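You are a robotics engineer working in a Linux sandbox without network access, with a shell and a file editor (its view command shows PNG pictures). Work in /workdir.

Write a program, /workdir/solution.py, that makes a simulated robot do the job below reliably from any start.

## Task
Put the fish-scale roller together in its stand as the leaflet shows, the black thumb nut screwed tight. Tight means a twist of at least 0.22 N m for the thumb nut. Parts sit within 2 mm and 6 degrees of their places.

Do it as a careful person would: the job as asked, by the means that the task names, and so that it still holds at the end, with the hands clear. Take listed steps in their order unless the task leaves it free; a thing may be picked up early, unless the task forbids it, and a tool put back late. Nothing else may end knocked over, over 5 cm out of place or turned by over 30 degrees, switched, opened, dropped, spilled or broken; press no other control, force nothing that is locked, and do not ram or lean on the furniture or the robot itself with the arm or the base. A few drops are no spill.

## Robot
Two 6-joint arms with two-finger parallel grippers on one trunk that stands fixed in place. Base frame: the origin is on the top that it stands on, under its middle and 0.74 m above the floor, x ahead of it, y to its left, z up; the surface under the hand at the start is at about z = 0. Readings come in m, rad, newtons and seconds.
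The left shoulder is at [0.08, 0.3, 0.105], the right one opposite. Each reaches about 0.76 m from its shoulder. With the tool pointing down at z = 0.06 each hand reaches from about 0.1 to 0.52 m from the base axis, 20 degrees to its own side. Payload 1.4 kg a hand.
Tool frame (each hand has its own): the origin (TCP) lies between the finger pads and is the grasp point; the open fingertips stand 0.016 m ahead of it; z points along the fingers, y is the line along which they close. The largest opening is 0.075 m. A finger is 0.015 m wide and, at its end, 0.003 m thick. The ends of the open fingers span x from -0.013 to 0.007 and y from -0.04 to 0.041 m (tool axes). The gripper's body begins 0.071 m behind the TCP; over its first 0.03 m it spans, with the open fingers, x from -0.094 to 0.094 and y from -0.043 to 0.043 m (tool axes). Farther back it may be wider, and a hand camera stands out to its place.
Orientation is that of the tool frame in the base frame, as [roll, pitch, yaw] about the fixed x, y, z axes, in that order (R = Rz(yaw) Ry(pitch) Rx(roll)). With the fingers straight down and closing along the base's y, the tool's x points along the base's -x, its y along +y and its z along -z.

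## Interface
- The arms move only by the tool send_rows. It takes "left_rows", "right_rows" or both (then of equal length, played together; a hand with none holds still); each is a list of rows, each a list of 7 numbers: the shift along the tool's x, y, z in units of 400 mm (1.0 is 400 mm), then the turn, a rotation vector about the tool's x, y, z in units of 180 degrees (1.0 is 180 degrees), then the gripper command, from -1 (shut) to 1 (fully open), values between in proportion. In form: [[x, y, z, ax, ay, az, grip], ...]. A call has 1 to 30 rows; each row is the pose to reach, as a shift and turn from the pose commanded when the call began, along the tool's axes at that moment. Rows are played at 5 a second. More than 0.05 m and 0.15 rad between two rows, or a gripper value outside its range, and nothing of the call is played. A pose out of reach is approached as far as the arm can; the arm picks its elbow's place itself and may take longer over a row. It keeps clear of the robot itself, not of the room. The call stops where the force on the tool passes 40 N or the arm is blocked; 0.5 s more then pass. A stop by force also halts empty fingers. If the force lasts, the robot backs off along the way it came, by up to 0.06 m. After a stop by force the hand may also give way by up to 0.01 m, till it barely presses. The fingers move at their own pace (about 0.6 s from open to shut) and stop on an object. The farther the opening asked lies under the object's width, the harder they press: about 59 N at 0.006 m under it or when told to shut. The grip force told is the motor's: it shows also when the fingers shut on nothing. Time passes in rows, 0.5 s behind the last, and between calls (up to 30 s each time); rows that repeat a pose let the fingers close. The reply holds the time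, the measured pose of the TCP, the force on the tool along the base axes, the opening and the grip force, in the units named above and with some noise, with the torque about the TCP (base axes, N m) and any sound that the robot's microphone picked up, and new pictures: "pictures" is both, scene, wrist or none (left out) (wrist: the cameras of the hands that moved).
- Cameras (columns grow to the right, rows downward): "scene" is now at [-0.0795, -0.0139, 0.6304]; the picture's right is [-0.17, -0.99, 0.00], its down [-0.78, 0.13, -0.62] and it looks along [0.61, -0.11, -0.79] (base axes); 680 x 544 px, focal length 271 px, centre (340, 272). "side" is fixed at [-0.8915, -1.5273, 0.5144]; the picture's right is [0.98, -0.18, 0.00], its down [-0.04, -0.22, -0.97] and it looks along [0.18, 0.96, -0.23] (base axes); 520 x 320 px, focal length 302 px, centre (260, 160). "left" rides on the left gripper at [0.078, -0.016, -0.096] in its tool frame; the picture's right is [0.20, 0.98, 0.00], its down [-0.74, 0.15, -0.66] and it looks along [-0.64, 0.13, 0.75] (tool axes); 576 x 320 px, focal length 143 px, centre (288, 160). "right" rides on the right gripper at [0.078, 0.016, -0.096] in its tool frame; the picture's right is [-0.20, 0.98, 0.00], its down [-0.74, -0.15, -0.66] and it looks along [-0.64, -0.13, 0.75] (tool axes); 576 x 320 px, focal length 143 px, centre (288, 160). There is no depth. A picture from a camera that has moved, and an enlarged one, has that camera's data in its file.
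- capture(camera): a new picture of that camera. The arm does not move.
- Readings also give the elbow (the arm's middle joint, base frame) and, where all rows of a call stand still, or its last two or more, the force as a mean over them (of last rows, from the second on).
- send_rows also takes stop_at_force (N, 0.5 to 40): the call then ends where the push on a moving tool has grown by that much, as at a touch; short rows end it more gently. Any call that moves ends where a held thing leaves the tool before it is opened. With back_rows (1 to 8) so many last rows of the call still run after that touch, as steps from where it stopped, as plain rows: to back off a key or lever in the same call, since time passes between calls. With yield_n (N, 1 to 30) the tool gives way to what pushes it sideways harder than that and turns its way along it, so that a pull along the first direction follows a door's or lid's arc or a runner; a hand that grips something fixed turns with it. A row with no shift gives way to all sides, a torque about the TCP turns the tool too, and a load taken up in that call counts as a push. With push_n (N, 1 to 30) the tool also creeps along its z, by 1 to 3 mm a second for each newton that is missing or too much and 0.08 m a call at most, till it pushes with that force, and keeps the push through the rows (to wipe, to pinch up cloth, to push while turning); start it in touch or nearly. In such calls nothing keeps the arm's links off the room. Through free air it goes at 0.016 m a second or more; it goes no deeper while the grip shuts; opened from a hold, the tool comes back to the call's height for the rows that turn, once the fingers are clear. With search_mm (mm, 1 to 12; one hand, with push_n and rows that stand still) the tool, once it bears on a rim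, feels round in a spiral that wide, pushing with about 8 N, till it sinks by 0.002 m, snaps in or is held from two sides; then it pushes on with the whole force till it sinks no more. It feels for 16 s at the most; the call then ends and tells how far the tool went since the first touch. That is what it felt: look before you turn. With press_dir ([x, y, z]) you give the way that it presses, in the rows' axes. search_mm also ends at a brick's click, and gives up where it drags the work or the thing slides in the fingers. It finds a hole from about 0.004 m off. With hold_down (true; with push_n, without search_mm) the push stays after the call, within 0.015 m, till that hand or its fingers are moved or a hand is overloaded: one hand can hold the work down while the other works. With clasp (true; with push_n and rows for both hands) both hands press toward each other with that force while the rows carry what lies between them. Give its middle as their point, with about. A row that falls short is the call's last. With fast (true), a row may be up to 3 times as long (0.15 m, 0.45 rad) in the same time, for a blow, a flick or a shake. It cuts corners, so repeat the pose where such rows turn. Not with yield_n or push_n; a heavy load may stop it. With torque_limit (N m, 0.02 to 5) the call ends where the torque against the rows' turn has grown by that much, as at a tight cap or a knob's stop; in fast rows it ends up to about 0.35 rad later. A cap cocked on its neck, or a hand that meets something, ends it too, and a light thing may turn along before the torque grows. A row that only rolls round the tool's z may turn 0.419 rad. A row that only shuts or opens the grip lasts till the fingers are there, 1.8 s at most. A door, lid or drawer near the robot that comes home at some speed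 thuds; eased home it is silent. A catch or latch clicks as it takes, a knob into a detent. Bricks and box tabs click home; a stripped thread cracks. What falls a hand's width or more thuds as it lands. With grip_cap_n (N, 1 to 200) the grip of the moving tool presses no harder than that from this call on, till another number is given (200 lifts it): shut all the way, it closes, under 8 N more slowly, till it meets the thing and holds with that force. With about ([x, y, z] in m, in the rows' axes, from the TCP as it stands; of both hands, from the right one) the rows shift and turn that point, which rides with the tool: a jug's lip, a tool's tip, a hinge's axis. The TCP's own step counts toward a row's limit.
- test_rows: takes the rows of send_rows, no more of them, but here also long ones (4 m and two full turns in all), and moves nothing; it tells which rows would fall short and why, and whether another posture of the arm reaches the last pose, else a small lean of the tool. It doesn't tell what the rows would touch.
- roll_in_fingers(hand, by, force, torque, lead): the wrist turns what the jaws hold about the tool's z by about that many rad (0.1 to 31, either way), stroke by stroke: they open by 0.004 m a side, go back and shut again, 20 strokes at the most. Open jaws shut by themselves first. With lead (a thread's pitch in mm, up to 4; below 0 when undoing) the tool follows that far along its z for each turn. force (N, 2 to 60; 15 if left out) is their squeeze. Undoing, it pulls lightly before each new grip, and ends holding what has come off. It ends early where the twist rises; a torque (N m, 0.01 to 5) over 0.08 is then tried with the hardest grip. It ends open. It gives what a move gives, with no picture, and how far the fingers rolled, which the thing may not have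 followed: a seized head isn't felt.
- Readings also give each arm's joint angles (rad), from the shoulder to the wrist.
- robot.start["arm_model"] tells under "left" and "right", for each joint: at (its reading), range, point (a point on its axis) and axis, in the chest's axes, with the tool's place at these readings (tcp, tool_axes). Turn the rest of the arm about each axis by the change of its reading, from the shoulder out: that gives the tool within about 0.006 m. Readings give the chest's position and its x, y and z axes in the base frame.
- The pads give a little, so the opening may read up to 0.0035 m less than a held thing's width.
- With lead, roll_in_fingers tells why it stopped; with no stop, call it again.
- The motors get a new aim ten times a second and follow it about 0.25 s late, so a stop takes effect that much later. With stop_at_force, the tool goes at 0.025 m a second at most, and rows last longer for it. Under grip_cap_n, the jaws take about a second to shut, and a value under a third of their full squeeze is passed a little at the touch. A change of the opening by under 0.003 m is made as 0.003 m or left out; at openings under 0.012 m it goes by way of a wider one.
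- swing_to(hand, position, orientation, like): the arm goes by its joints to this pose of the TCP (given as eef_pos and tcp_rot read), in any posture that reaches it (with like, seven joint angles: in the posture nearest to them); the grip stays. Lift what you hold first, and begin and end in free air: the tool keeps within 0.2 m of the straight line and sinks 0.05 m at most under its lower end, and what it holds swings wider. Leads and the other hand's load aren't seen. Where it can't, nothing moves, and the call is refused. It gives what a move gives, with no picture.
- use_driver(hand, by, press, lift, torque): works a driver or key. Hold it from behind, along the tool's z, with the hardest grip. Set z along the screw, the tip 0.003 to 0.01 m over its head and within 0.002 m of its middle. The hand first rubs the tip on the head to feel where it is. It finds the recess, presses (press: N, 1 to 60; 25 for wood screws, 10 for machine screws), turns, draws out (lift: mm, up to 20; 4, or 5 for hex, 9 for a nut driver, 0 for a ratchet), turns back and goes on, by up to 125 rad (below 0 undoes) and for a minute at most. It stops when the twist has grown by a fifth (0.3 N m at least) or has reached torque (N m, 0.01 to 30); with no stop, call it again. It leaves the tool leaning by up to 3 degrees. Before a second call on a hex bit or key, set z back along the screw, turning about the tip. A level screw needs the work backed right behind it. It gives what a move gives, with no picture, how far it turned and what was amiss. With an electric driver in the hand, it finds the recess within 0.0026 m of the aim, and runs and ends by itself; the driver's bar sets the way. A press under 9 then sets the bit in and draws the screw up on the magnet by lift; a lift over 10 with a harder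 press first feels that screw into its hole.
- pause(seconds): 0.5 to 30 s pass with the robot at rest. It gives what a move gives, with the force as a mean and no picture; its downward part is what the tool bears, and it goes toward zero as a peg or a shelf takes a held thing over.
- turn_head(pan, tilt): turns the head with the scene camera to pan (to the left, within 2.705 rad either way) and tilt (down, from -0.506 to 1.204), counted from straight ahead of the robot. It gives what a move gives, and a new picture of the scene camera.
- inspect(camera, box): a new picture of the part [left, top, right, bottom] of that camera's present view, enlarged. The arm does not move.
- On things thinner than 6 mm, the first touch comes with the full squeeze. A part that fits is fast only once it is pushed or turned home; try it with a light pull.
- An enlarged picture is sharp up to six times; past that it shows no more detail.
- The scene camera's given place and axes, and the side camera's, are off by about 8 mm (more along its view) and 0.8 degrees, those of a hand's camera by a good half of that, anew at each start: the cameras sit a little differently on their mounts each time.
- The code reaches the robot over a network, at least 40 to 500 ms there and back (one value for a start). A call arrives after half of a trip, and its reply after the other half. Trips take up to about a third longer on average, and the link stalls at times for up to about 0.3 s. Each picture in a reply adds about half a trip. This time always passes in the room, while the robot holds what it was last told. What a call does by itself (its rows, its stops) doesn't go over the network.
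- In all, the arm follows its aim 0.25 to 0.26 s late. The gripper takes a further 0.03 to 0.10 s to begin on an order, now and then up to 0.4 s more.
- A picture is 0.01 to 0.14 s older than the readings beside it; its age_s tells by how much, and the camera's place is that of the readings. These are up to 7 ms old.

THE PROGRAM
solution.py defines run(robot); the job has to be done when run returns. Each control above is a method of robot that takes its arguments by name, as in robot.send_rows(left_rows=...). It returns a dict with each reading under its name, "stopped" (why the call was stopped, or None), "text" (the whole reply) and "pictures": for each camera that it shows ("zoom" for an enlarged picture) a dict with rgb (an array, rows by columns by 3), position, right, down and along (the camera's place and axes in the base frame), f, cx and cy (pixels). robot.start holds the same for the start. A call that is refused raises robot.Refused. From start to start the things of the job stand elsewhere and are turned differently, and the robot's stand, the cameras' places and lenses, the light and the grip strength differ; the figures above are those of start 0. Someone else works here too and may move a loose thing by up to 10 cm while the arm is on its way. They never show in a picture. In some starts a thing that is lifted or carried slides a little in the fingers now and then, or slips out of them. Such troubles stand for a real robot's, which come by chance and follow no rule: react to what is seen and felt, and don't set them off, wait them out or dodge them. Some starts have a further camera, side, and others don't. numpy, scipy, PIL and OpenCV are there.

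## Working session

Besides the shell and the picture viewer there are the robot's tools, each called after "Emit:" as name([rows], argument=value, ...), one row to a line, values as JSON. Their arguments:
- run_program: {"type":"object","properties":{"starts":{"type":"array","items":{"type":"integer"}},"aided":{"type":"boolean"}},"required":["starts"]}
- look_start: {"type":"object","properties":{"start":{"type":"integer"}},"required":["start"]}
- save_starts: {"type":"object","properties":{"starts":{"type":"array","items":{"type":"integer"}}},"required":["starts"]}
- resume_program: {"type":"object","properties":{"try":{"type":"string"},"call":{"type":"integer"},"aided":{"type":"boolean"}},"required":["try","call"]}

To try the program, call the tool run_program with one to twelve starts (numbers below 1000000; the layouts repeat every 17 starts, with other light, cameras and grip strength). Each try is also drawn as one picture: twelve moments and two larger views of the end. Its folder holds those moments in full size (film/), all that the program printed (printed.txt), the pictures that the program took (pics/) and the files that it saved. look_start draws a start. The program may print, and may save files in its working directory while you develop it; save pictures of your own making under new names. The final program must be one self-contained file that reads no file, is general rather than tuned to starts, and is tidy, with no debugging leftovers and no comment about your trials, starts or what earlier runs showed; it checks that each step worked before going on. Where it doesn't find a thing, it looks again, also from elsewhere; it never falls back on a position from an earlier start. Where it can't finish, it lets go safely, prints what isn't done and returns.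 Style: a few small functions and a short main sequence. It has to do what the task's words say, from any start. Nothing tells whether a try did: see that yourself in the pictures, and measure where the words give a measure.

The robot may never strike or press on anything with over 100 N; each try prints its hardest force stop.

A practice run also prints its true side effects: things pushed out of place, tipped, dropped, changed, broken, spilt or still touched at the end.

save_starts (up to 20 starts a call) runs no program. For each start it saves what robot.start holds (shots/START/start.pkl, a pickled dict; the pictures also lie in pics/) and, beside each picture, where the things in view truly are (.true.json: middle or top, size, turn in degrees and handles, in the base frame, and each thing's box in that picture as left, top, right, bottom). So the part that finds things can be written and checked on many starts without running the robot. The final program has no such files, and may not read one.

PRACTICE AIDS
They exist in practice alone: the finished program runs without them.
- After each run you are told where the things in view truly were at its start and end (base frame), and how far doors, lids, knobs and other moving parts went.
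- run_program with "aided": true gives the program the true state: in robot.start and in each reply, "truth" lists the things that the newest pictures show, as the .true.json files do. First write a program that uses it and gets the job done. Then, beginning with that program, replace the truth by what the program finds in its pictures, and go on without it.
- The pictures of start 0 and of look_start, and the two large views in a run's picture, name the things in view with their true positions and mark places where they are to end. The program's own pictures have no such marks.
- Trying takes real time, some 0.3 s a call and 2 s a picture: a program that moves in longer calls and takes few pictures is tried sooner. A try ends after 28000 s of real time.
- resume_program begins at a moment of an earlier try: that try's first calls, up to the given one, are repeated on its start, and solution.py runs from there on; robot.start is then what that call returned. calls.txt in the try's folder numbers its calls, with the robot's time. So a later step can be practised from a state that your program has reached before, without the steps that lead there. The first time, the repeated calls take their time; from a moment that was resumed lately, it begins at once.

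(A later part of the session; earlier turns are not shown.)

```bash
cd /workdir; wc -l src/*; cat dev/mk.sh; cat src/a_* src/b_* src/c_*
```

```text
  171 src/a_geometry.py
   76 src/b_models.py
  112 src/c_vision.py
  215 src/d_robot.py
  104 src/e_search.py
  116 src/f_bench.py
  134 src/g_survey.py
  105 src/h_plan.py
  170 src/i_handling.py
   88 src/j_screw.py
   84 src/k_main.py
 1375 total
#!/bin/bash
# usage: mk.sh [experiment.py]  -> debug build of solution.py
cd /workdir; cat src/a_*.py dev/dbg.py src/[b-z]_*.py ${1:+dev/$1} > solution.py; python3 -m py_compile solution.py && wc -l solution.py
"""Puts the fish-scale roller together in its stand and screws the thumb nut tight.

Things are found by fitting their outlines to pictures. Both arms and the head camera are first
calibrated against the stand; each part is then picked, measured in the hand, lined up and set down.
Poses are 4 x 4 matrices in metres; the sizes of things are written in millimetres.
"""
import re
from contextlib import suppress
from itertools import takewhile

import cv2
import numpy as np
from scipy.optimize import least_squares
from scipy.sparse.csgraph import dijkstra
from scipy.spatial import ConvexHull
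from scipy.spatial.transform import Rotation

MM = 1e-3
DEG = np.pi / 180
X, Y, Z = np.eye(3)


class Trouble(Exception):
    """A step did not work out."""


class Blocked(Trouble):
    """The robot would not go the way asked."""


# ---------------------------------------------------------------- poses

def unit(v):
    return v / np.linalg.norm(v, axis=-1, keepdims=True)


def pose(turn=(0, 0, 0), at=(0, 0, 0)):
    """The pose, or array of poses, with this rotation vector and position."""
    turn, at = np.broadcast_arrays(np.asarray(turn, float), np.asarray(at, float))
    T = np.zeros(turn.shape[:-1] + (4, 4))
    T[..., :3, :3] = Rotation.from_rotvec(turn.reshape(-1, 3).copy()).as_matrix().reshape(turn.shape + (3,))
    T[..., :3, 3], T[..., 3, 3] = at, 1
    return T


def spin(axis, angle):
    return pose(np.multiply.outer(angle, axis))


def shift(at):
    return pose(at=at)


def frame(axes, at):
    return pose(Rotation.from_matrix(np.transpose(axes)).as_rotvec(), at)


inv = np.linalg.inv


def apply(T, points):
    return points @ np.swapaxes(T[..., :3, :3], -1, -2) + (T[..., None, :3, 3] if T.ndim > 2 else T[:3, 3])


def moved(T, step):
    return T @ pose(step[..., :3], step[..., 3:])


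def offset(A, B):
    """The turn and shift that lead from A to B, in A's axes."""
    D = inv(A) @ B
    return np.concatenate([Rotation.from_matrix(D[..., :3, :3]).as_rotvec(), D[..., :3, 3]], axis=-1)


def apart(A, B):
    return np.linalg.norm((A - B)[..., :3, 3], axis=-1)


def tilt(T):
    return np.arccos(np.clip(T[..., 2, 2], -1, 1))


def level(T):
    """The pose set flat on the bench."""
    return pose(Z * np.arctan2(T[1, 0], T[0, 0]), T[:3, 3] * (1, 1, 0))


# ---------------------------------------------------------------- shapes

def circle(r, z, n=48, at=(0, 0)):
    a = np.arange(n) * 2 * np.pi / n
    return np.c_[at[0] + r * np.cos(a), at[1] + r * np.sin(a), np.full(n, z)] * MM


def rectangle(a, b, z, r=0, at=(0, 0)):
    arc = np.linspace(0, np.pi / 2, 4 if r else 1)
    corners = [np.multiply(sign, (a - r, b - r)) + r * np.c_[np.cos(arc + i * np.pi / 2), np.sin(arc + i * np.pi / 2)]
               for i, sign in enumerate([(1, 1), (-1, 1), (-1, -1), (1, -1)])]
    return np.c_[np.concatenate(corners) + at, np.full(4 * len(arc), z)] * MM


def loop(points):
    return np.stack([points, np.roll(points, -1, axis=0)], axis=1)


class Solid:
    """The convex hull of some points."""
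    dents = 0.25 * MM  # how far the surface may lie inside the hull

    def __init__(self, *points):
        self.points = np.concatenate(points)
        self.planes = np.unique(ConvexHull(self.points).equations.round(7), axis=0)

    def distance(self, points):
        return (self.planes[:, :3] @ points.reshape(-1, 3).T + self.planes[:, 3:]).max(0).reshape(points.shape[:-1])

    def hides(self, eye, points, slack=0.0):
        start = self.planes[:, :3] @ eye + self.planes[:, 3] + slack
        rate = (points - eye) @ self.planes[:, :3].T
        crossing = -start / np.where(abs(rate) < 1e-12, 1e-12, rate)
        return np.where(rate < 0, crossing, 0).max(1) < np.where(rate >= 0, crossing, 1).min(1).clip(max=1)

    def outline(self, pixels):
        return self.points[cv2.convexHull(np.float32(pixels), returnPoints=False)[:, 0]]


class Fluted(Solid):
    """A solid made of loops of 64 points, whose outline follows them into the flutes."""
    dents = 0.8 * MM

    def outline(self, pixels):
        corners, trace = cv2.convexHull(np.float32(pixels), returnPoints=False)[:, 0], []
        for a, b in zip(corners, np.roll(corners, -1)):
            steps = (b - a + 32) % 64 - 32
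            steps = steps if a // 64 == b // 64 and abs(steps) < 8 else 1
            trace += [a - a % 64 + (a + k) % 64 for k in range(0, steps, np.sign(steps))]
        return self.points[trace]


def rod(r, z0, z1, chamfer=0, n=48, at=(0, 0)):
    return Solid(*[circle(r - c, z, n, at) for c, z in ((chamfer, z0), (0, z0 + chamfer), (0, z1 - chamfer), (chamfer, z1))])


def block(a, b, z0, z1, r=0, at=(0, 0)):
    return Solid(rectangle(a, b, z0, r, at), rectangle(a, b, z1, r, at))


class Shape:
    """What a thing shows in a picture: the outlines of its solids, and its creases."""

    def __init__(self, solids, creases=()):
        self.solids, self.creases = list(solids), list(creases)

    def edges(self, view, T, screens=(), gap=5, above=-1):
        """Visible edge points: in the thing's frame, in the picture, and their normals there."""
        M = inv(view.T) @ T
        lines = np.concatenate([loop(solid.outline(view.pixels(apply(M, solid.points)))) for solid in self.solids] + self.creases)
        along = np.diff(view.pixels(apply(M, lines)), axis=1)[:, 0]
        length = np.linalg.norm(along, axis=1).clip(1e-6, 1500)
        ends = np.cumsum(length)
        marks = np.arange(gap / 2, ends[-1], max(gap, ends[-1] / 900))
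        i = np.searchsorted(ends, marks)
        points = lines[i, 1] + (lines[i, 0] - lines[i, 1]) * ((ends[i] - marks) / length[i])[:, None]
        seen = view.shows(apply(T, points)) & (points[:, 2] > above)
        for solid in self.solids:
            seen[seen] = ~solid.hides(inv(M)[:3, 3], points[seen], solid.dents)
        for solid, P in screens:
            seen[seen] = ~solid.hides(apply(inv(P), view.T[:3, 3]), apply(inv(P) @ T, points[seen]), -1.5 * MM)
        return points[seen], view.pixels(apply(M, points[seen])), unit(along[i[seen], ::-1] * (1, -1) + 1e-9)


# ---------------------------------------------------------------- the things of the job

class Thing:
    """A thing of the job. Its frame lies in the middle of its underside; T is None while it is not found."""

    def __init__(self, name, shape, bulk, turns):
        self.name, self.shape, self.bulk, self.turns, self.T = name, shape, bulk, turns, None
        self.points = np.concatenate([solid.points for solid in bulk])


class Part(Thing):
    """A part of the roller. It may be held at any of its bands (width, height), and ends with its underside at seat."""

    def __init__(self, name, shape, bulk, turns, colour, bands, seat):
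        super().__init__(name, shape, bulk, turns)
        self.colour, self.bands, self.seat = colour, np.multiply(bands, MM), seat * MM
        self.width, self.height = 2 * self.points[:, 0].max(), self.points[:, 2].max()
        self.middle = bulk[0].points.mean(0)
        self.missed = []  # places where a hand went for it in vain


def ring(name, colour, width, height, seat):
    r = width / 2
    shape = Shape([rod(r, 0, height, 0.6)], [loop(circle(radius, z)) for z in (height, 0) for radius in (r - 0.6, 6.1)])
    bands = [(width, z) for z in np.linspace(height / 2, height - 2.5, 3)]
    return Part(name, shape, [rod(r + 0.4, 0, height, n=12)], 0, colour, bands, seat)


def make_handle():
    grip = Solid(rectangle(8.5, 8.5, -2, 1), rectangle(12, 12, 1.6, 4), rectangle(12, 12, 75.6, 4))
    collar = Solid(circle(13.7, 75.6), circle(16, 79.2), circle(16, 83.5), circle(15.5, 84))
    shape = Shape([grip, collar, rod(4.9, 84, 152, 0.8), rod(3.6, 152, 164, 0.7)], [loop(circle(15.5, 84)), loop(rectangle(12, 12, 1.6, 4))])
    bulk = [block(12, 12, 0, 78, 4), rod(16.4, 78, 84, n=12), rod(5.3, 84, 164, n=8)]
    return Part("handle", shape, bulk, 4, (-0.1, -0.8, 0.1), [(32, 81), (10, 102), (10, 124), (29, 50), (29, 28)], 12)


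def make_nut():
    flutes = 1 + np.outer(0.033 * (np.cos(np.arange(64) * np.pi / 4) - 1), (1, 1, 0))
    knob = Fluted(circle(17.35, 3.8, 64) * flutes, circle(17.35, 17.15, 64) * flutes, circle(14, 20, 64))
    shape = Shape([knob], [loop(circle(14, 20)), loop(circle(4.5, 0))])
    return Part("thumb nut", shape, [rod(17, 0, 20, n=12)], 8, "black", [(34, 11), (34, 14), (34, 17)], 172)


def make_parts():
    """The parts in the leaflet's order."""
    return [make_handle(),
            ring("lower stitch disc", "white", 47.9, 8, 96),
            ring("narrow spacer", (-0.7, 0, 0.4), 34, 10, 104),
            ring("scale drum", (0.7, 0.1, -0.9), 45, 26, 114),
            ring("wide spacer", (-0.45, 0.25, -0.5), 34, 16, 140),
            ring("upper stitch disc", "white", 47.9, 8, 156),
            make_nut()]


def make_stand():
    creases = [loop(rectangle(50, 50, 45)), loop(rectangle(12.45, 12.45, 45))]
    return Thing("stand", Shape([], creases), [block(65, 65, 0, 8), block(50, 50, 8, 45)], 4)


def make_pan():
    creases = [loop(rectangle(114, 159, 14, 14)), loop(rectangle(95, 135, 8, at=(-6, -9))),
               loop(rectangle(25, 25, 32, at=(-15, 95))), loop(rectangle(13, 13, 32, at=(-15, 95)))]
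    corners = np.array([(115, 151), (106, 160), (-106, 160), (-115, 151), (-115, -151), (-106, -160), (106, -160), (115, -151)])
    rim = [Solid(*[np.c_[ends * k, [z, z]] * MM for k in (0.965, 1) for z in (0, 15)]) for ends in loop(corners)]
    pegs = [Solid(circle(11, 8, 8, at), circle(11, 18, 8, at), circle(4.5, 25, 8, at))
            for at in ((-60, 20), (45, 20), (-60, -45), (-60, -110), (45, -110))]
    return Thing("pan", Shape([], creases), [block(108, 153, 0, 8, 14), block(25, 25, 8, 32, at=(-15, 95)), *rim, *pegs], 1)


def make_leaflet():
    def panel(half, low, high):
        return loop(np.array([(x, 0.4545 * up - 96.5, 0.892 * up) for x, up in ((-half, low), (half, low), (half, high), (-half, high))]) * MM)
    bulk = Solid(rectangle(210, 97, 0), rectangle(210, 2, 266, at=(0, 39)))
    return Thing("leaflet", Shape([], [panel(210, 0, 297), panel(200, 10, 267), panel(200, 97, 182)]), [bulk], 1)


# ---------------------------------------------------------------- pictures

FINEST = 0.3 * MM  # pictures are shrunk till a pixel spans at least this


def camera_pose(picture):
    return frame([picture["right"], picture["down"], picture["along"]], picture["position"])


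class View:
    """A picture together with the pose of its camera."""

    def __init__(self, picture, T, eye=None, depth=1.0):
        scale = min(1, round(32 * depth / FINEST / picture["f"]) / 32)
        self.T, self.eye, self.f, self.grains = T, eye, picture["f"] * scale, {}
        self.picture, self.depth = picture, depth  #DBG
        self.centre = np.array([picture["cx"], picture["cy"]]) * scale - 0.5
        self.rgb = cv2.resize(np.asarray(picture["rgb"], np.float32) / 255, None, fx=scale, fy=scale, interpolation=cv2.INTER_AREA)
        self.size = np.array(self.rgb.shape[1::-1])
        self.lab = cv2.GaussianBlur(cv2.cvtColor(self.rgb, cv2.COLOR_RGB2Lab), (0, 0), 0.7) * np.float32([1, 1.5, 1.5])

    def pixels(self, local):
        return local[..., :2] / np.maximum(local[..., 2:], 1e-3) * self.f + self.centre

    def project(self, points):
        return self.pixels(apply(inv(self.T), points))

    def shows(self, points):
        uv = self.project(points)
        return ((uv > 3) & (uv < self.size - 4)).all(-1)

    def ground(self, uv, z):
        """The points at height z that these pixels show."""
        d = (np.asarray(uv, float) - self.centre) / self.f
        ray = np.concatenate([d, np.ones_like(d[..., :1])], axis=-1) @ self.T[:3, :3].T
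        return self.T[:3, 3] + ray * (z - self.T[2, 3]) / ray[..., 2:]

    def grain(self, scale):
        if scale not in self.grains:
            self.grains[scale] = grain(self.lab, scale)
        return self.grains[scale]


def grain(image, scale):
    """Which way the edges of an image run, at a scale in pixels: the cosine and sine of twice their normal's angle."""
    soft = cv2.GaussianBlur(image, (0, 0), 0.6 * scale) * scale
    twice = np.sum((cv2.Sobel(soft, -1, 1, 0) + 1j * cv2.Sobel(soft, -1, 0, 1)) ** 2, axis=2)
    twice /= abs(twice) + 200
    return cv2.GaussianBlur(np.float32(np.dstack([twice.real, twice.imag])), (0, 0), 0.7 * scale)


def sample(image, uv):
    grid = np.float32(uv).reshape(-1, uv.shape[-2], 2)
    values = cv2.remap(image, grid[..., 0], grid[..., 1], cv2.INTER_LINEAR, borderMode=cv2.BORDER_REPLICATE)
    return values.reshape(*uv.shape[:-1], -1)


def nearest_edges(view, uv, normals, reach):
    """How far along each normal the picture has its nearest clear edge, and how clear that is."""
    steps = np.arange(-reach - 1, reach + 1.01, 0.5)
    across = uv[:, None] + steps[:, None] * normals[:, None]
    profile = sum(sample(view.lab, across + k * normals[:, None, ::-1] * (1, -1)) for k in (-1.2, 0, 1.2)) / 3
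    slope = np.linalg.norm(profile[:, 2:] - profile[:, :-2], axis=2)
    before, here, after, steps = slope[:, :-2], slope[:, 1:-1], slope[:, 2:], steps[2:-2]
    peak = (here >= before) & (here >= after)
    best = np.arange(len(uv)), (peak * np.sqrt(here) * np.exp(-0.7 * (steps / reach) ** 2)).argmax(1)
    a, b, c = before[best], here[best], after[best]
    fraction = np.clip((c - a) / np.maximum(2 * b - a - c, 1e-6), -1, 1)
    return steps[best[1]] + 0.25 * fraction, np.clip((b - 0.6) / 3, 0, 1) * peak.any(1)


def edge_rates(view, T, points, normals):
    """How the edge points move along their normals as the thing turns and shifts."""
    M = inv(view.T) @ T
    local = apply(M, points)
    rate = (np.c_[normals, -(normals * local[:, :2]).sum(1) / local[:, 2]] * view.f / local[:, 2:]) @ M[:3, :3]
    return np.c_[np.cross(points, rate), rate]


def fit(shape, views, T, reaches=(10, 6, 3, 2), spread=(0.2, 0.2, 0.2, 0.02, 0.02, 0.02), screens=(), above=-1):
    """Moves a shape onto the edges in the views. Gives its pose, the share of edges that match, and the certainty."""
    guess, prior = T, np.diag(1 / np.square(spread))
    for reach in reaches:
        found = [(view, *shape.edges(view, T, screens, above=above)) for view in views]
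        found = [(edge_rates(view, T, points, normals), *nearest_edges(view, uv, normals, reach))
                 for view, points, uv, normals in found if len(points) > 8]
        if not found:
            return T, 0.0, prior
        rates, miss, clear = map(np.concatenate, zip(*found))
        step, pull = np.zeros(6), prior @ offset(guess, T)
        for scale in np.geomspace(reach / 1.5, max(0.5, reach / 5), 6):
            weight = clear / (1 + ((miss - rates @ step) / scale) ** 2) ** 2 / (2 * scale) ** 2
            certainty = rates.T @ (rates * weight[:, None]) + prior
            step = np.linalg.solve(certainty, rates.T @ (weight * miss) - pull)
        T = moved(T, step)
    return T, np.mean((abs(miss - rates @ step) < 1) & (clear > 0.2)), certainty


def slide(shape, view, T, span, screens=()):
    """Shifts a shape across the view, by up to span, to where its edges match best. Gives its pose and a score."""
    points, uv, normals = shape.edges(view, T, screens, gap=7)
    if len(points) <= 8:
        return T, 0.0
    metres = apply(inv(view.T) @ T, points)[:, 2].mean() / view.f
    stride = int(span / metres / 14) + 1
    steps = np.arange(-span / metres, span / metres + 0.1, stride)
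    shifts = np.stack(np.meshgrid(steps, steps), axis=-1).reshape(-1, 2)
    twice = (normals @ (1, 1j)) ** 2
    score = (sample(view.grain(stride), uv + shifts[:, None]) * np.c_[twice.real, twice.imag]).sum(2).clip(0).mean(1)
    return shift(view.T[:3, :2] @ shifts[score.argmax()] * metres) @ T, score.max()
```

```bash
cd /workdir; cat src/d_* src/f_* dev/dbg.py
```

```text
# ---------------------------------------------------------------- the robot

JOINTS = [0, 1, 3, 4, 5, 6]
POINTING_DOWN = spin(Y, np.pi)
WIDEST = 75 * MM

# Balls (x, z, radius) that cover a finger, and (x, y, z, radius) that cover the gripper and its camera.
FINGER_BALLS = np.array([(6, 14.5, 1.5), (5.5, 9, 2), (5, 3, 2.5), (4.5, -4, 3), (3.5, -11, 4), (2, -20, 5.5),
                         (0, -31, 8), (-3, -45, 11), (-3, 14.5, 1.5), (-8, 9, 2), (-12, 3, 2), (-17, -4, 2),
                         (-23, -11, 2), (-32, -18, 2), (-44, -26, 3), (-58, -34, 3), (-73, -40, 3), (-90, -47, 4),
                         (-4, 0, 2.5), (-12, -18, 4), (-25, -34, 6), (-48, -46, 7)]) * MM
GRIPPER_BALLS = np.array([(x, y, -75, 18) for x in (-77, -55, -33, -11) for y in (-45, -22, 0, 22, 45)]
                         + [(-45, 0, z, 34) for z in (-105, -135, -165)]
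                         + [(86, 14, -106, 22), (86, -14, -106, 22), (50, 0, -116, 16), (15, 0, -116, 14)]) * MM
# Balls round the left hand that the robot keeps off the axis of its upper arm; the right hand's are mirrored.
GUARD_BALLS = np.array([(79, -18, -136, 69), (0, 30, -65, 75), (0, -30, -65, 75)]) * MM


def finger_solids(gap):
    lower = [(7.5, 0, 16), (-4.6, 0, 16), (8, 2.5, 16), (-4.6, 2.5, 16)]
    middle = [(7.5, 0, -11), (8, 7.5, -11), (-25, 0, -11), (-25, 3, -11)]
    upper = [(7.5, 0, -57), (8, 27, -57), (-95, 0, -45), (-95, 3, -57)]
    return [Solid((np.array(middle + end) * MM + Y * gap / 2) * (1, side, 1)) for side in (1, -1) for end in (lower, upper)]


def hand_balls(gap):
    x, z, r = FINGER_BALLS.T
    return np.concatenate([np.c_[x, side * (gap / 2 + r), z, r] for side in (1, -1)] + [GRIPPER_BALLS])


class Eye:
    """A camera of the robot. Its subclasses tell where it is."""

    def __init__(self, robot, name):
        picture = robot.start["pictures"][name]
        self.robot, self.name = robot, name
        self.f, self.size = picture["f"], np.array(np.shape(picture["rgb"])[1::-1])

    def look(self, points=None, margin=0.0):
        """The whole picture, or an enlarged one that holds these points with a margin round them."""
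        if points is None:
            return View(self.robot.capture(camera=self.name)["pictures"][self.name], self.camera(), self)
        local = apply(inv(self.camera()), np.atleast_2d(points))
        depth = np.maximum(local[:, 2:], 0.03)
        low, high = (np.clip((local[:, :2] + m) / depth * self.f + self.size / 2, 0, self.size) for m in (-margin, margin))
        half = self.size / 2 * np.clip(((high.max(0) - low.min(0)) / self.size).max(), 1 / 6, 1)
        middle = np.clip((low.min(0) + high.max(0)) / 2, half, self.size - half)
        box = np.r_[middle - half, middle + half].round().astype(int).tolist()
        return View(self.robot.inspect(camera=self.name, box=box)["pictures"]["zoom"], self.camera(), self, depth.mean())


class Head(Eye):
    ERRORS = np.r_[[0.012] * 3, 0.007, 0.007, 0.014]

    def __init__(self, robot):
        super().__init__(robot, "scene")
        self.mount, self.error, self.q = camera_pose(robot.start["pictures"]["scene"]), np.zeros(6), None

    def camera(self, q=None):
        return moved(self.mount, self.error)


class Arm(Eye):
    """An arm, steered by its joint readings. Its errors are those of the joints, the foot and the camera mount."""
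    ERRORS = np.r_[0.012, 0.012, 0.015, 0.04, 0.04, 0.04, 0.02, 0.02, 0.001, [0.012] * 3, [0.007] * 3, 0.003, 0.003, 0.007]
    SQUARE = np.radians([0, 30, 75, 75, 90, 0])  # the readings with the tool straight ahead and pointing down

    def __init__(self, robot, name):
        super().__init__(robot, name)
        model, chest = robot.start["arm_model"][name], np.array(robot.start["chest position"])
        self.zero, self.limits, points, axes = (np.array(model[key])[JOINTS] for key in ("at", "range", "point", "axis"))
        self.points, self.axes, self.side = points + chest, unit(axes), np.sign(points[0, 1])
        self.tcp = frame(model["tool_axes"], model["tcp"] + chest)
        self.error, self.opening, self.aim, self.refused = np.zeros(18), WIDEST, self.zero, []
        self.sag = np.array([0, -1, -3, 1, 0, 0]) / 1000  # how far the aim must lie beyond the readings that are wanted
        self.load, self.hold = None, None  # the part in the fingers, and its pose in the tool's frame
        self.read(robot.start)
        self.mount = inv(self.chain(self.q)[0]) @ camera_pose(robot.start["pictures"][name])

    def read(self, reply):
        self.q, self.gap = np.array(reply[self.name + "_joint angles"])[JOINTS], reply[self.name + "_finger_gap"]
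        self.force, self.torque = (np.array(reply[self.name + key]) for key in ("_contact_force", "_ft_torque"))
        self.reply = reply  #DBG
        return reply

    def chain(self, q):
        """The tool's pose and the joints' places as the robot itself reckons them."""
        T, joints = np.broadcast_to(np.eye(4), q.shape[:-1] + (4, 4)), []
        for i, (point, axis) in enumerate(zip(self.points, self.axes)):
            joints.append(T[..., :3, :3] @ point + T[..., :3, 3])
            link = spin(axis, q[..., i] - self.zero[i])
            link[..., :3, 3] = point - link[..., :3, :3] @ point
            T = T @ link
        return T @ self.tcp, np.stack(joints, axis=-2)

    def foot(self):
        return moved(shift(self.points[0]), self.error[6:12]) @ shift(-self.points[0])

    def tool(self, q=None):
        return self.foot() @ self.chain((self.q if q is None else q) + self.error[:6])[0]

    def camera(self, q=None):
        return moved(self.tool(q) @ self.mount, self.error[12:])

    def solids(self):
        """The arm's links and hand, without the fingers."""
        joints, cube = self.chain(self.q)[1], block(35, 35, -35, 35).points
        links = [(Solid(cube + a, cube + b), np.eye(4)) for a, b in zip(joints[:5], joints[1:])]
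        hand = [block(55, 60, -190, -57, at=(-42, 0)), block(50, 12, -130, -100, at=(50, 0)), block(20, 32, -128, -88, at=(88, 0))]
        return links + [(solid, self.tool()) for solid in hand]

    def solve(self, T, exact=False):
        """The joint readings for these tool poses, and how far they stay inside the arm's limits (rad)."""
        T = T @ inv(self.tool(self.solve(T)[0])) @ T if exact else T
        home, joints = self.chain(self.SQUARE)
        wrist, targets = np.r_[joints[5, :2], joints[4, 2]], (inv(self.foot()) @ T).reshape(-1, 4, 4) @ inv(home)
        out = targets[:, :3, :3] @ wrist + targets[:, :3, 3] - joints[0]
        heading, radius = np.arctan2(out[:, 1], out[:, 0]), np.hypot(out[:, 0], out[:, 1])
        pitch, sway, roll = Rotation.from_matrix((spin(Z, -heading) @ targets)[:, :3, :3]).as_euler("YXZ").T
        rise, upper, fore, hand = np.diff([*joints[:4], wrist], axis=0) @ (1j, 0, 1)
        span = out[:, 2] + 1j * radius - rise - hand * np.exp(1j * pitch)
        stretch = (abs(span) ** 2 - abs(upper) ** 2 - abs(fore) ** 2) / (2 * abs(upper * fore))
        elbow = np.arccos(stretch.clip(-1, 1)) - np.angle(fore / upper)
        shoulder = np.angle(span / (upper + fore * np.exp(1j * elbow)))
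        q = np.c_[-self.side * heading, shoulder, elbow, pitch - shoulder - elbow, self.side * sway, self.side * roll]
        q += self.SQUARE - self.error[:6]
        room = np.c_[q - self.limits[:, 0], self.limits[:, 1] - q, 1.25 - abs(sway), 2 * (0.985 - stretch), 5 * (radius - 0.05)].min(1)
        return q.reshape(*T.shape[:-2], 6), room.reshape(T.shape[:-2])

    def rows(self, path):
        steps = offset(self.chain(self.aim)[0], self.chain(np.array(path))[0])
        return np.c_[steps[:, 3:] / 0.4, steps[:, :3] / np.pi, [2 * self.opening / WIDEST - 1] * len(path)].tolist()

    def spaced(self, corners, pace=1.0):
        """A path through these joint readings, in steps short enough for one row each."""
        path = [self.aim]
        for q in corners:
            trace = self.chain(np.linspace(path[-1], q, 9))[0]
            step = np.linalg.norm(offset(trace[:-1], trace[1:]).reshape(8, 2, 3), axis=2) / (0.13, 0.04)
            path += list(np.linspace(path[-1], q, int(8 * step.max() / pace) + 2)[1:])
        return np.array(path[1:])

    def play(self, path, length=30, **options):
        """Sends a path to the robot, piece by piece, each once the robot has found it clear of its own body."""
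        for piece in np.array_split(path, -(-len(path) // length)):
            rows = {self.name + "_rows": self.rows(piece)}
            short = re.search(r"fall short: row (\d+)", self.robot.test_rows(**rows)["text"])
            if short:
                self.refused.append(piece[int(short[1]) - 1])
                dbg("REFUSED", short.string[:200], (self.refused[-1] / DEG).round())  #DBG
                raise Blocked("the arm cannot go that way")
            stopped = self.read(self.robot.send_rows(**rows, **options))["stopped"]
            self.aim = self.q if stopped else piece[-1]
            if stopped:
                raise Trouble(stopped)

    def move(self, corners, pace=1.0, **options):
        self.play(self.spaced(corners, pace), 20, **options)

    def tremble(self, strengths):
        """Offsets for a path that keep the joints from sticking; strength 1 is just what their friction holds back."""
        reach = np.linalg.norm(self.chain(self.aim)[1][4, :2] - self.points[0, :2])
        friction = np.array([9, 9 + 18 * reach, -17, 14, 11, 10]) / 1000
        return np.outer(strengths * (-1) ** np.arange(len(strengths)), friction)

    def ease(self, T, step=5 * MM, free=False):
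        """Takes the tool straight to T, where a fading tremble lets it settle. In free air, the sag is noted."""
        here = self.tool(self.aim - self.sag)
        way = offset(here, T)
        count = int(max(np.linalg.norm(way[3:]), 0.1 * np.linalg.norm(way[:3])) / step) + 1
        strengths = np.r_[[1.3] * count, np.linspace(1.8, 0.6, 14), 0]
        path, room = self.solve(moved(here, np.outer(np.minimum(np.arange(1, len(strengths) + 1) / count, 1), way)), exact=True)
        if room[-1] < 0:
            raise Trouble("that is out of reach")
        self.play(path + self.sag + self.tremble(strengths))
        dbg("   ease", ((self.aim - self.q) * 1000).round(), ((self.tool() - T)[:3, 3] * 1000).round(1), self.force)  #DBG
        if free:
            miss = np.clip(path[-1] - self.q, -0.02, 0.02)
            self.sag += miss - 0.7 * miss.clip(-0.005, 0.005)

    def grip(self, opening, force=40):
        self.opening = min(opening, WIDEST)
        self.play([self.aim] * 6, grip_cap_n=force)

    def feel(self):
        """The twist on the resting tool about the upright."""
        self.read(self.robot.pause(seconds=0.5))
        return self.torque[2]

    def holding(self):
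        return self.load is not None and self.gap > 0.6 * self.load.bands[:, 0].min()

    def recentre(self):
        """Makes the robot's own aim equal to the one kept here."""
        T = self.chain(self.aim)[0]
        angles = Rotation.from_matrix(T[:3, :3]).as_euler("xyz")
        self.read(self.robot.swing_to(hand=self.name, position=T[:3, 3].tolist(), orientation=angles.tolist()))

    def reaching(self, heading, out, z, lean, sway=0.0, roll=0.0):
        """The tool's pose, given from the arm's own foot."""
        return (shift(self.points[0] * (1, 1, 0)) @ spin(Z, heading) @ shift(np.multiply.outer(out, X) + np.multiply.outer(z, Z))
                @ spin(Y, -lean) @ spin(X, sway) @ POINTING_DOWN @ spin(Z, roll))

    def parked(self):
        return self.solve(self.reaching(self.side, 0.21, 0.22, 0.4))[0]

    def at_rest(self):
        return abs(self.aim - self.parked()).max() < 0.2

    def draw_back(self):
        """Leaves the place where the hand starts: up, back, and out of the head's view."""
        self.recentre()
        self.move([*self.solve(self.reaching(0, np.array([0.3, 0.21]), 0.22, 0.4))[0], self.parked()])


# ---------------------------------------------------------------- the bench

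ROOM = [block(1000, 1000, -100, 0), block(1000, 50, 0, 1000, at=(0, 750))]  # the bench top and the wall on its left
BODY = [Solid(circle(40, 0, 8), circle(22, 400, 8, (-65, 0))), rod(52, 0, 12, n=8),  # the head's pole and the arms' feet
        *[solid for y in (300, -300) for solid in (rod(52, 0, 150, n=8, at=(60, y)), block(36, 100, 0, 22, at=(60, y)))]]


class Bench:
    """The robot, and what it knows of the things before it."""

    def __init__(self, robot):
        self.head, self.arms = Head(robot), [Arm(robot, "left"), Arm(robot, "right")]
        self.stand, self.pan, self.leaflet, self.parts = make_stand(), make_pan(), make_leaflet(), make_parts()
        self.random, self.tight = np.random.default_rng(0), False

    def built(self):
        """The parts that sit in their places."""
        def seated(part):
            miss = apply(inv(self.stand.T) @ part.T, Z * part.height / 2) - Z * (part.seat + part.height / 2)
            return np.linalg.norm(miss / (8, 8, 4.5)) < MM
        return list(takewhile(lambda part: part.T is not None and self.stand.T is not None and seated(part), self.parts))

    def set_roller(self, T, built):
        self.stand.T = T
        for part in built:
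            part.T = T @ shift(Z * part.seat)

    def floor(self, T, margin):
        """The height of the bench under a pose, or of the pan if that comes within the margin."""
        in_pan = self.pan.T is not None and (abs((inv(self.pan.T) @ T)[:2, 3]) < self.pan.bulk[0].points[:, :2].max(0) + margin).all()
        return 8 * MM * in_pan

    def solids(self, *but):
        things = (self.stand, self.pan, self.leaflet, *self.parts)
        return [(solid, thing.T) for thing in things if thing.T is not None and thing not in but for solid in thing.bulk]

    def screens(self, eye, *but):
        """Whatever may hide a thing from a camera."""
        found = self.solids(*but)
        for arm in self.arms:
            found += [(solid, arm.tool()) for solid in finger_solids(arm.gap + 0.005)] + (arm.solids() if arm is not eye else [])
            if arm.load and arm.load not in but:
                found += [(solid, arm.tool() @ arm.hold) for solid in arm.load.bulk]
        return found

    def risk(self, arm, q, gap, margin=0.0, laden=False):
        """How near each of these postures comes to anything: 0 far off, 1 at a touch."""
        load = [np.c_[apply(arm.hold, arm.load.points), np.zeros(len(arm.load.points))]] if laden and arm.load else []
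        balls, joints = np.concatenate([hand_balls(gap), *load]), arm.chain(q)[1]
        centres = np.concatenate([apply(arm.tool(q), balls[:, :3]), joints[:, 3:5]], axis=1)
        radii = np.r_[balls[:, 3], 0.045, 0.045]
        upper, out = unit(joints[:, 2:3] - joints[:, 1:2]), apply(arm.tool(q), GUARD_BALLS[:, :3] * (1, arm.side, 1)) - joints[:, 1:2]
        along = np.clip((out * upper).sum(2), 0.018, 0.26)[..., None]
        guard = (np.linalg.norm(out - along * upper, axis=2) - GUARD_BALLS[:, 3]).min(1) / 0.004
        refused = [np.linalg.norm(q - posture, axis=1) / 0.04 - 2.5 for posture in arm.refused]
        own = [solid.distance(centres) for solid in BODY]
        others = [solid.distance(centres) for solid in ROOM] + [solid.distance(apply(inv(T), centres)) for solid, T in self.solids()]
        soft = np.where(radii > 0.012, 0.007, 0.003)
        scaled = np.concatenate([(own - radii) / 0.008, (others - radii - np.reshape(margin, (-1, 1))) / soft])
        return np.exp(-np.r_[scaled.min(2), [guard, *refused]].clip(-9)).sum(0)

    def route(self, arm, goal, margin):
        """Joint readings that lead to the goal, by the shortest clear way through some random postures."""
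        ends = np.array([arm.aim, goal])
        limit, places = max(0.6, 1.2 * self.risk(arm, ends, arm.gap, 0, True).max()), arm.tool(ends)[:, :3, 3]

        def clear(q):
            T = arm.tool(q)
            away = np.linalg.norm(T[:, None, :3, 3] - places, axis=2).min(1)
            same, room = arm.solve(T)
            return (self.risk(arm, q, arm.gap, np.minimum(margin, away / 4), True) < limit) & (room > 0) & (abs(same - q).max(1) < 0.02)

        nodes = np.linspace(*ends, 400) + self.random.normal(size=(400, 6)) * self.random.uniform(0.05, 0.5, (400, 1))
        nodes = np.concatenate([ends, nodes[clear(nodes)][:120]])
        cost = np.linalg.norm((nodes[:, None] - nodes) * (3, 3, 3, 2, 2, 1), axis=2) + 0.2
        for _ in range(600):
            before, way = dijkstra(cost, indices=1, return_predecessors=True)[1], [0]
            while before[way[-1]] >= 0:
                way.append(before[way[-1]])
            blocked = [(a, b) for a, b in zip(way, way[1:]) if not clear(np.linspace(nodes[a], nodes[b], int(12 * cost[a, b]))).all()]
            if len(way) == 1:
                break
            if not blocked:
                return nodes[way[1:]]
            for a, b in blocked:
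                cost[a, b] = cost[b, a] = 0
        raise Trouble("no clear way")

    def travel(self, arm, goal, margin=0.02):
        for _ in range(6):
            with suppress(Blocked):
                return arm.move(self.route(arm, goal, margin), 0.6 if arm.load else 0.9)
        raise Trouble("no clear way")

    def park(self, *arms):
        for arm in arms:
            if not arm.at_rest():
                self.travel(arm, arm.parked())
                arm.recentre()

    def viewpoints(self, arm, point, count, margin):
        """Postures, as unlike each other as can be, from which the hand's camera sees a point."""
        heading = np.arctan2(*(point - arm.points[0])[1::-1])
        low, high = (heading - 0.7, 0.15, 0.08, -0.2, -0.6, -1.2), (heading + 0.7, 0.55, 0.28, 1.1, 0.6, 1.2)
        q, room = arm.solve(arm.reaching(*self.random.uniform(low, high, (5000, 6)).T))
        camera = arm.camera(q)
        ray = point - camera[:, :3, 3]
        good = np.flatnonzero((room > 0.15) & ((unit(ray) * unit(camera[:, :3, 2] + 0.3 * camera[:, :3, 1])).sum(1) > 0.9) & (unit(ray)[:, 2] < -0.6))
        good = good[self.risk(arm, q[good], WIDEST, margin) < 0.2]
        q = q[good[np.argsort(np.linalg.norm(ray[good], axis=1))[:max(count, 2 * len(good) // 3)]]]
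        chosen = list(q[:1])
        while 0 < len(chosen) < count:
            chosen.append(q[np.linalg.norm(q[:, None] - chosen, axis=2).min(1).argmax()])
        return chosen


import pickle as _pickle
np.set_printoptions(precision=2, suppress=True, linewidth=190)
_DBG = open("dbg.txt", "w")
U = np.array([57.3] * 3 + [1000] * 3)
def dbg(*a): print(*a, file=_DBG, flush=True)
import os as _os, time as _time
_os.makedirs("m", exist_ok=True); _N=[0]; _T0=_time.time()
def keep(view, shape, T, screens, name):
    _N[0]+=1; p=dict(view.picture); p["rgb"]=cv2.imencode(".jpg",np.asarray(p["rgb"]),[1,98])[1]
    with open("views.pkl","ab") as f: _pickle.dump(dict(n=_N[0],p=p,C=view.T,T=T,name=name,eye=view.eye.name,depth=view.depth,uv=(shape.edges(view,T,screens)[1]+.5)*p["f"]/view.f-.5,screens=[(s.points,P) for s,P in screens],
        tool=view.eye.tool() if view.eye.q is not None else None,gap=getattr(view.eye,"gap",0)),f)
    return f"#{_N[0]} t{_time.time()-_T0:.0f}"
def snap(b, extra=None, name="state.pkl"):
    ts=(b.stand,b.pan,b.leaflet,*b.parts)
    _pickle.dump(dict(T=[t.T for t in ts],seat=b.parts[-1].seat,head=(b.head.mount,b.head.error),extra=extra,arms=[{**{k:v for k,v in vars(a).items() if k not in("robot","reply")},"load":ts.index(a.load) if a.load else None} for a in b.arms]),open(name,"wb"))
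def unsnap(robot, path):
    D=_pickle.load(open("/workdir/runs/"+path,"rb")); st=robot.start; robot.start=_pickle.load(open("/workdir/shots/0/start.pkl","rb")); b=Bench(robot); robot.start=st
    ts=(b.stand,b.pan,b.leaflet,*b.parts); b.head.mount,b.head.error=D["head"]; b.head.f=robot.capture(camera="scene")["pictures"]["scene"]["f"]
    for t,T in zip(ts,D["T"]): t.T=T
    b.parts[-1].seat=D.get("seat",.172)
    for a,d in zip(b.arms,D["arms"]): vars(a).update(d); a.load=None if d["load"] is None else ts[d["load"]]
    return b,D["extra"]
def truth(arm, *names):
    r=arm.robot.capture(camera=arm.name)
    return " ".join(f"{t['name'][-5:]} {(np.array(t['centre'])*1000).round().astype(int)} y{t['yaw']:.0f} t{t['tilt']}" for t in r.get("truth",[]) if any(n in t["name"] for n in names or ("nut","stand")))
def st(arm,tag,tr=True): dbg(tag,'lag',((arm.aim-arm.q)*1000).round(),'F',arm.force,'M',arm.torque,'g',arm.reply[arm.name+'_grasp_force'],'pad',(apply(arm.tool(),PAD)*1000).round(1),arm.reply.get('sound',''),truth(arm) if tr else '')
```

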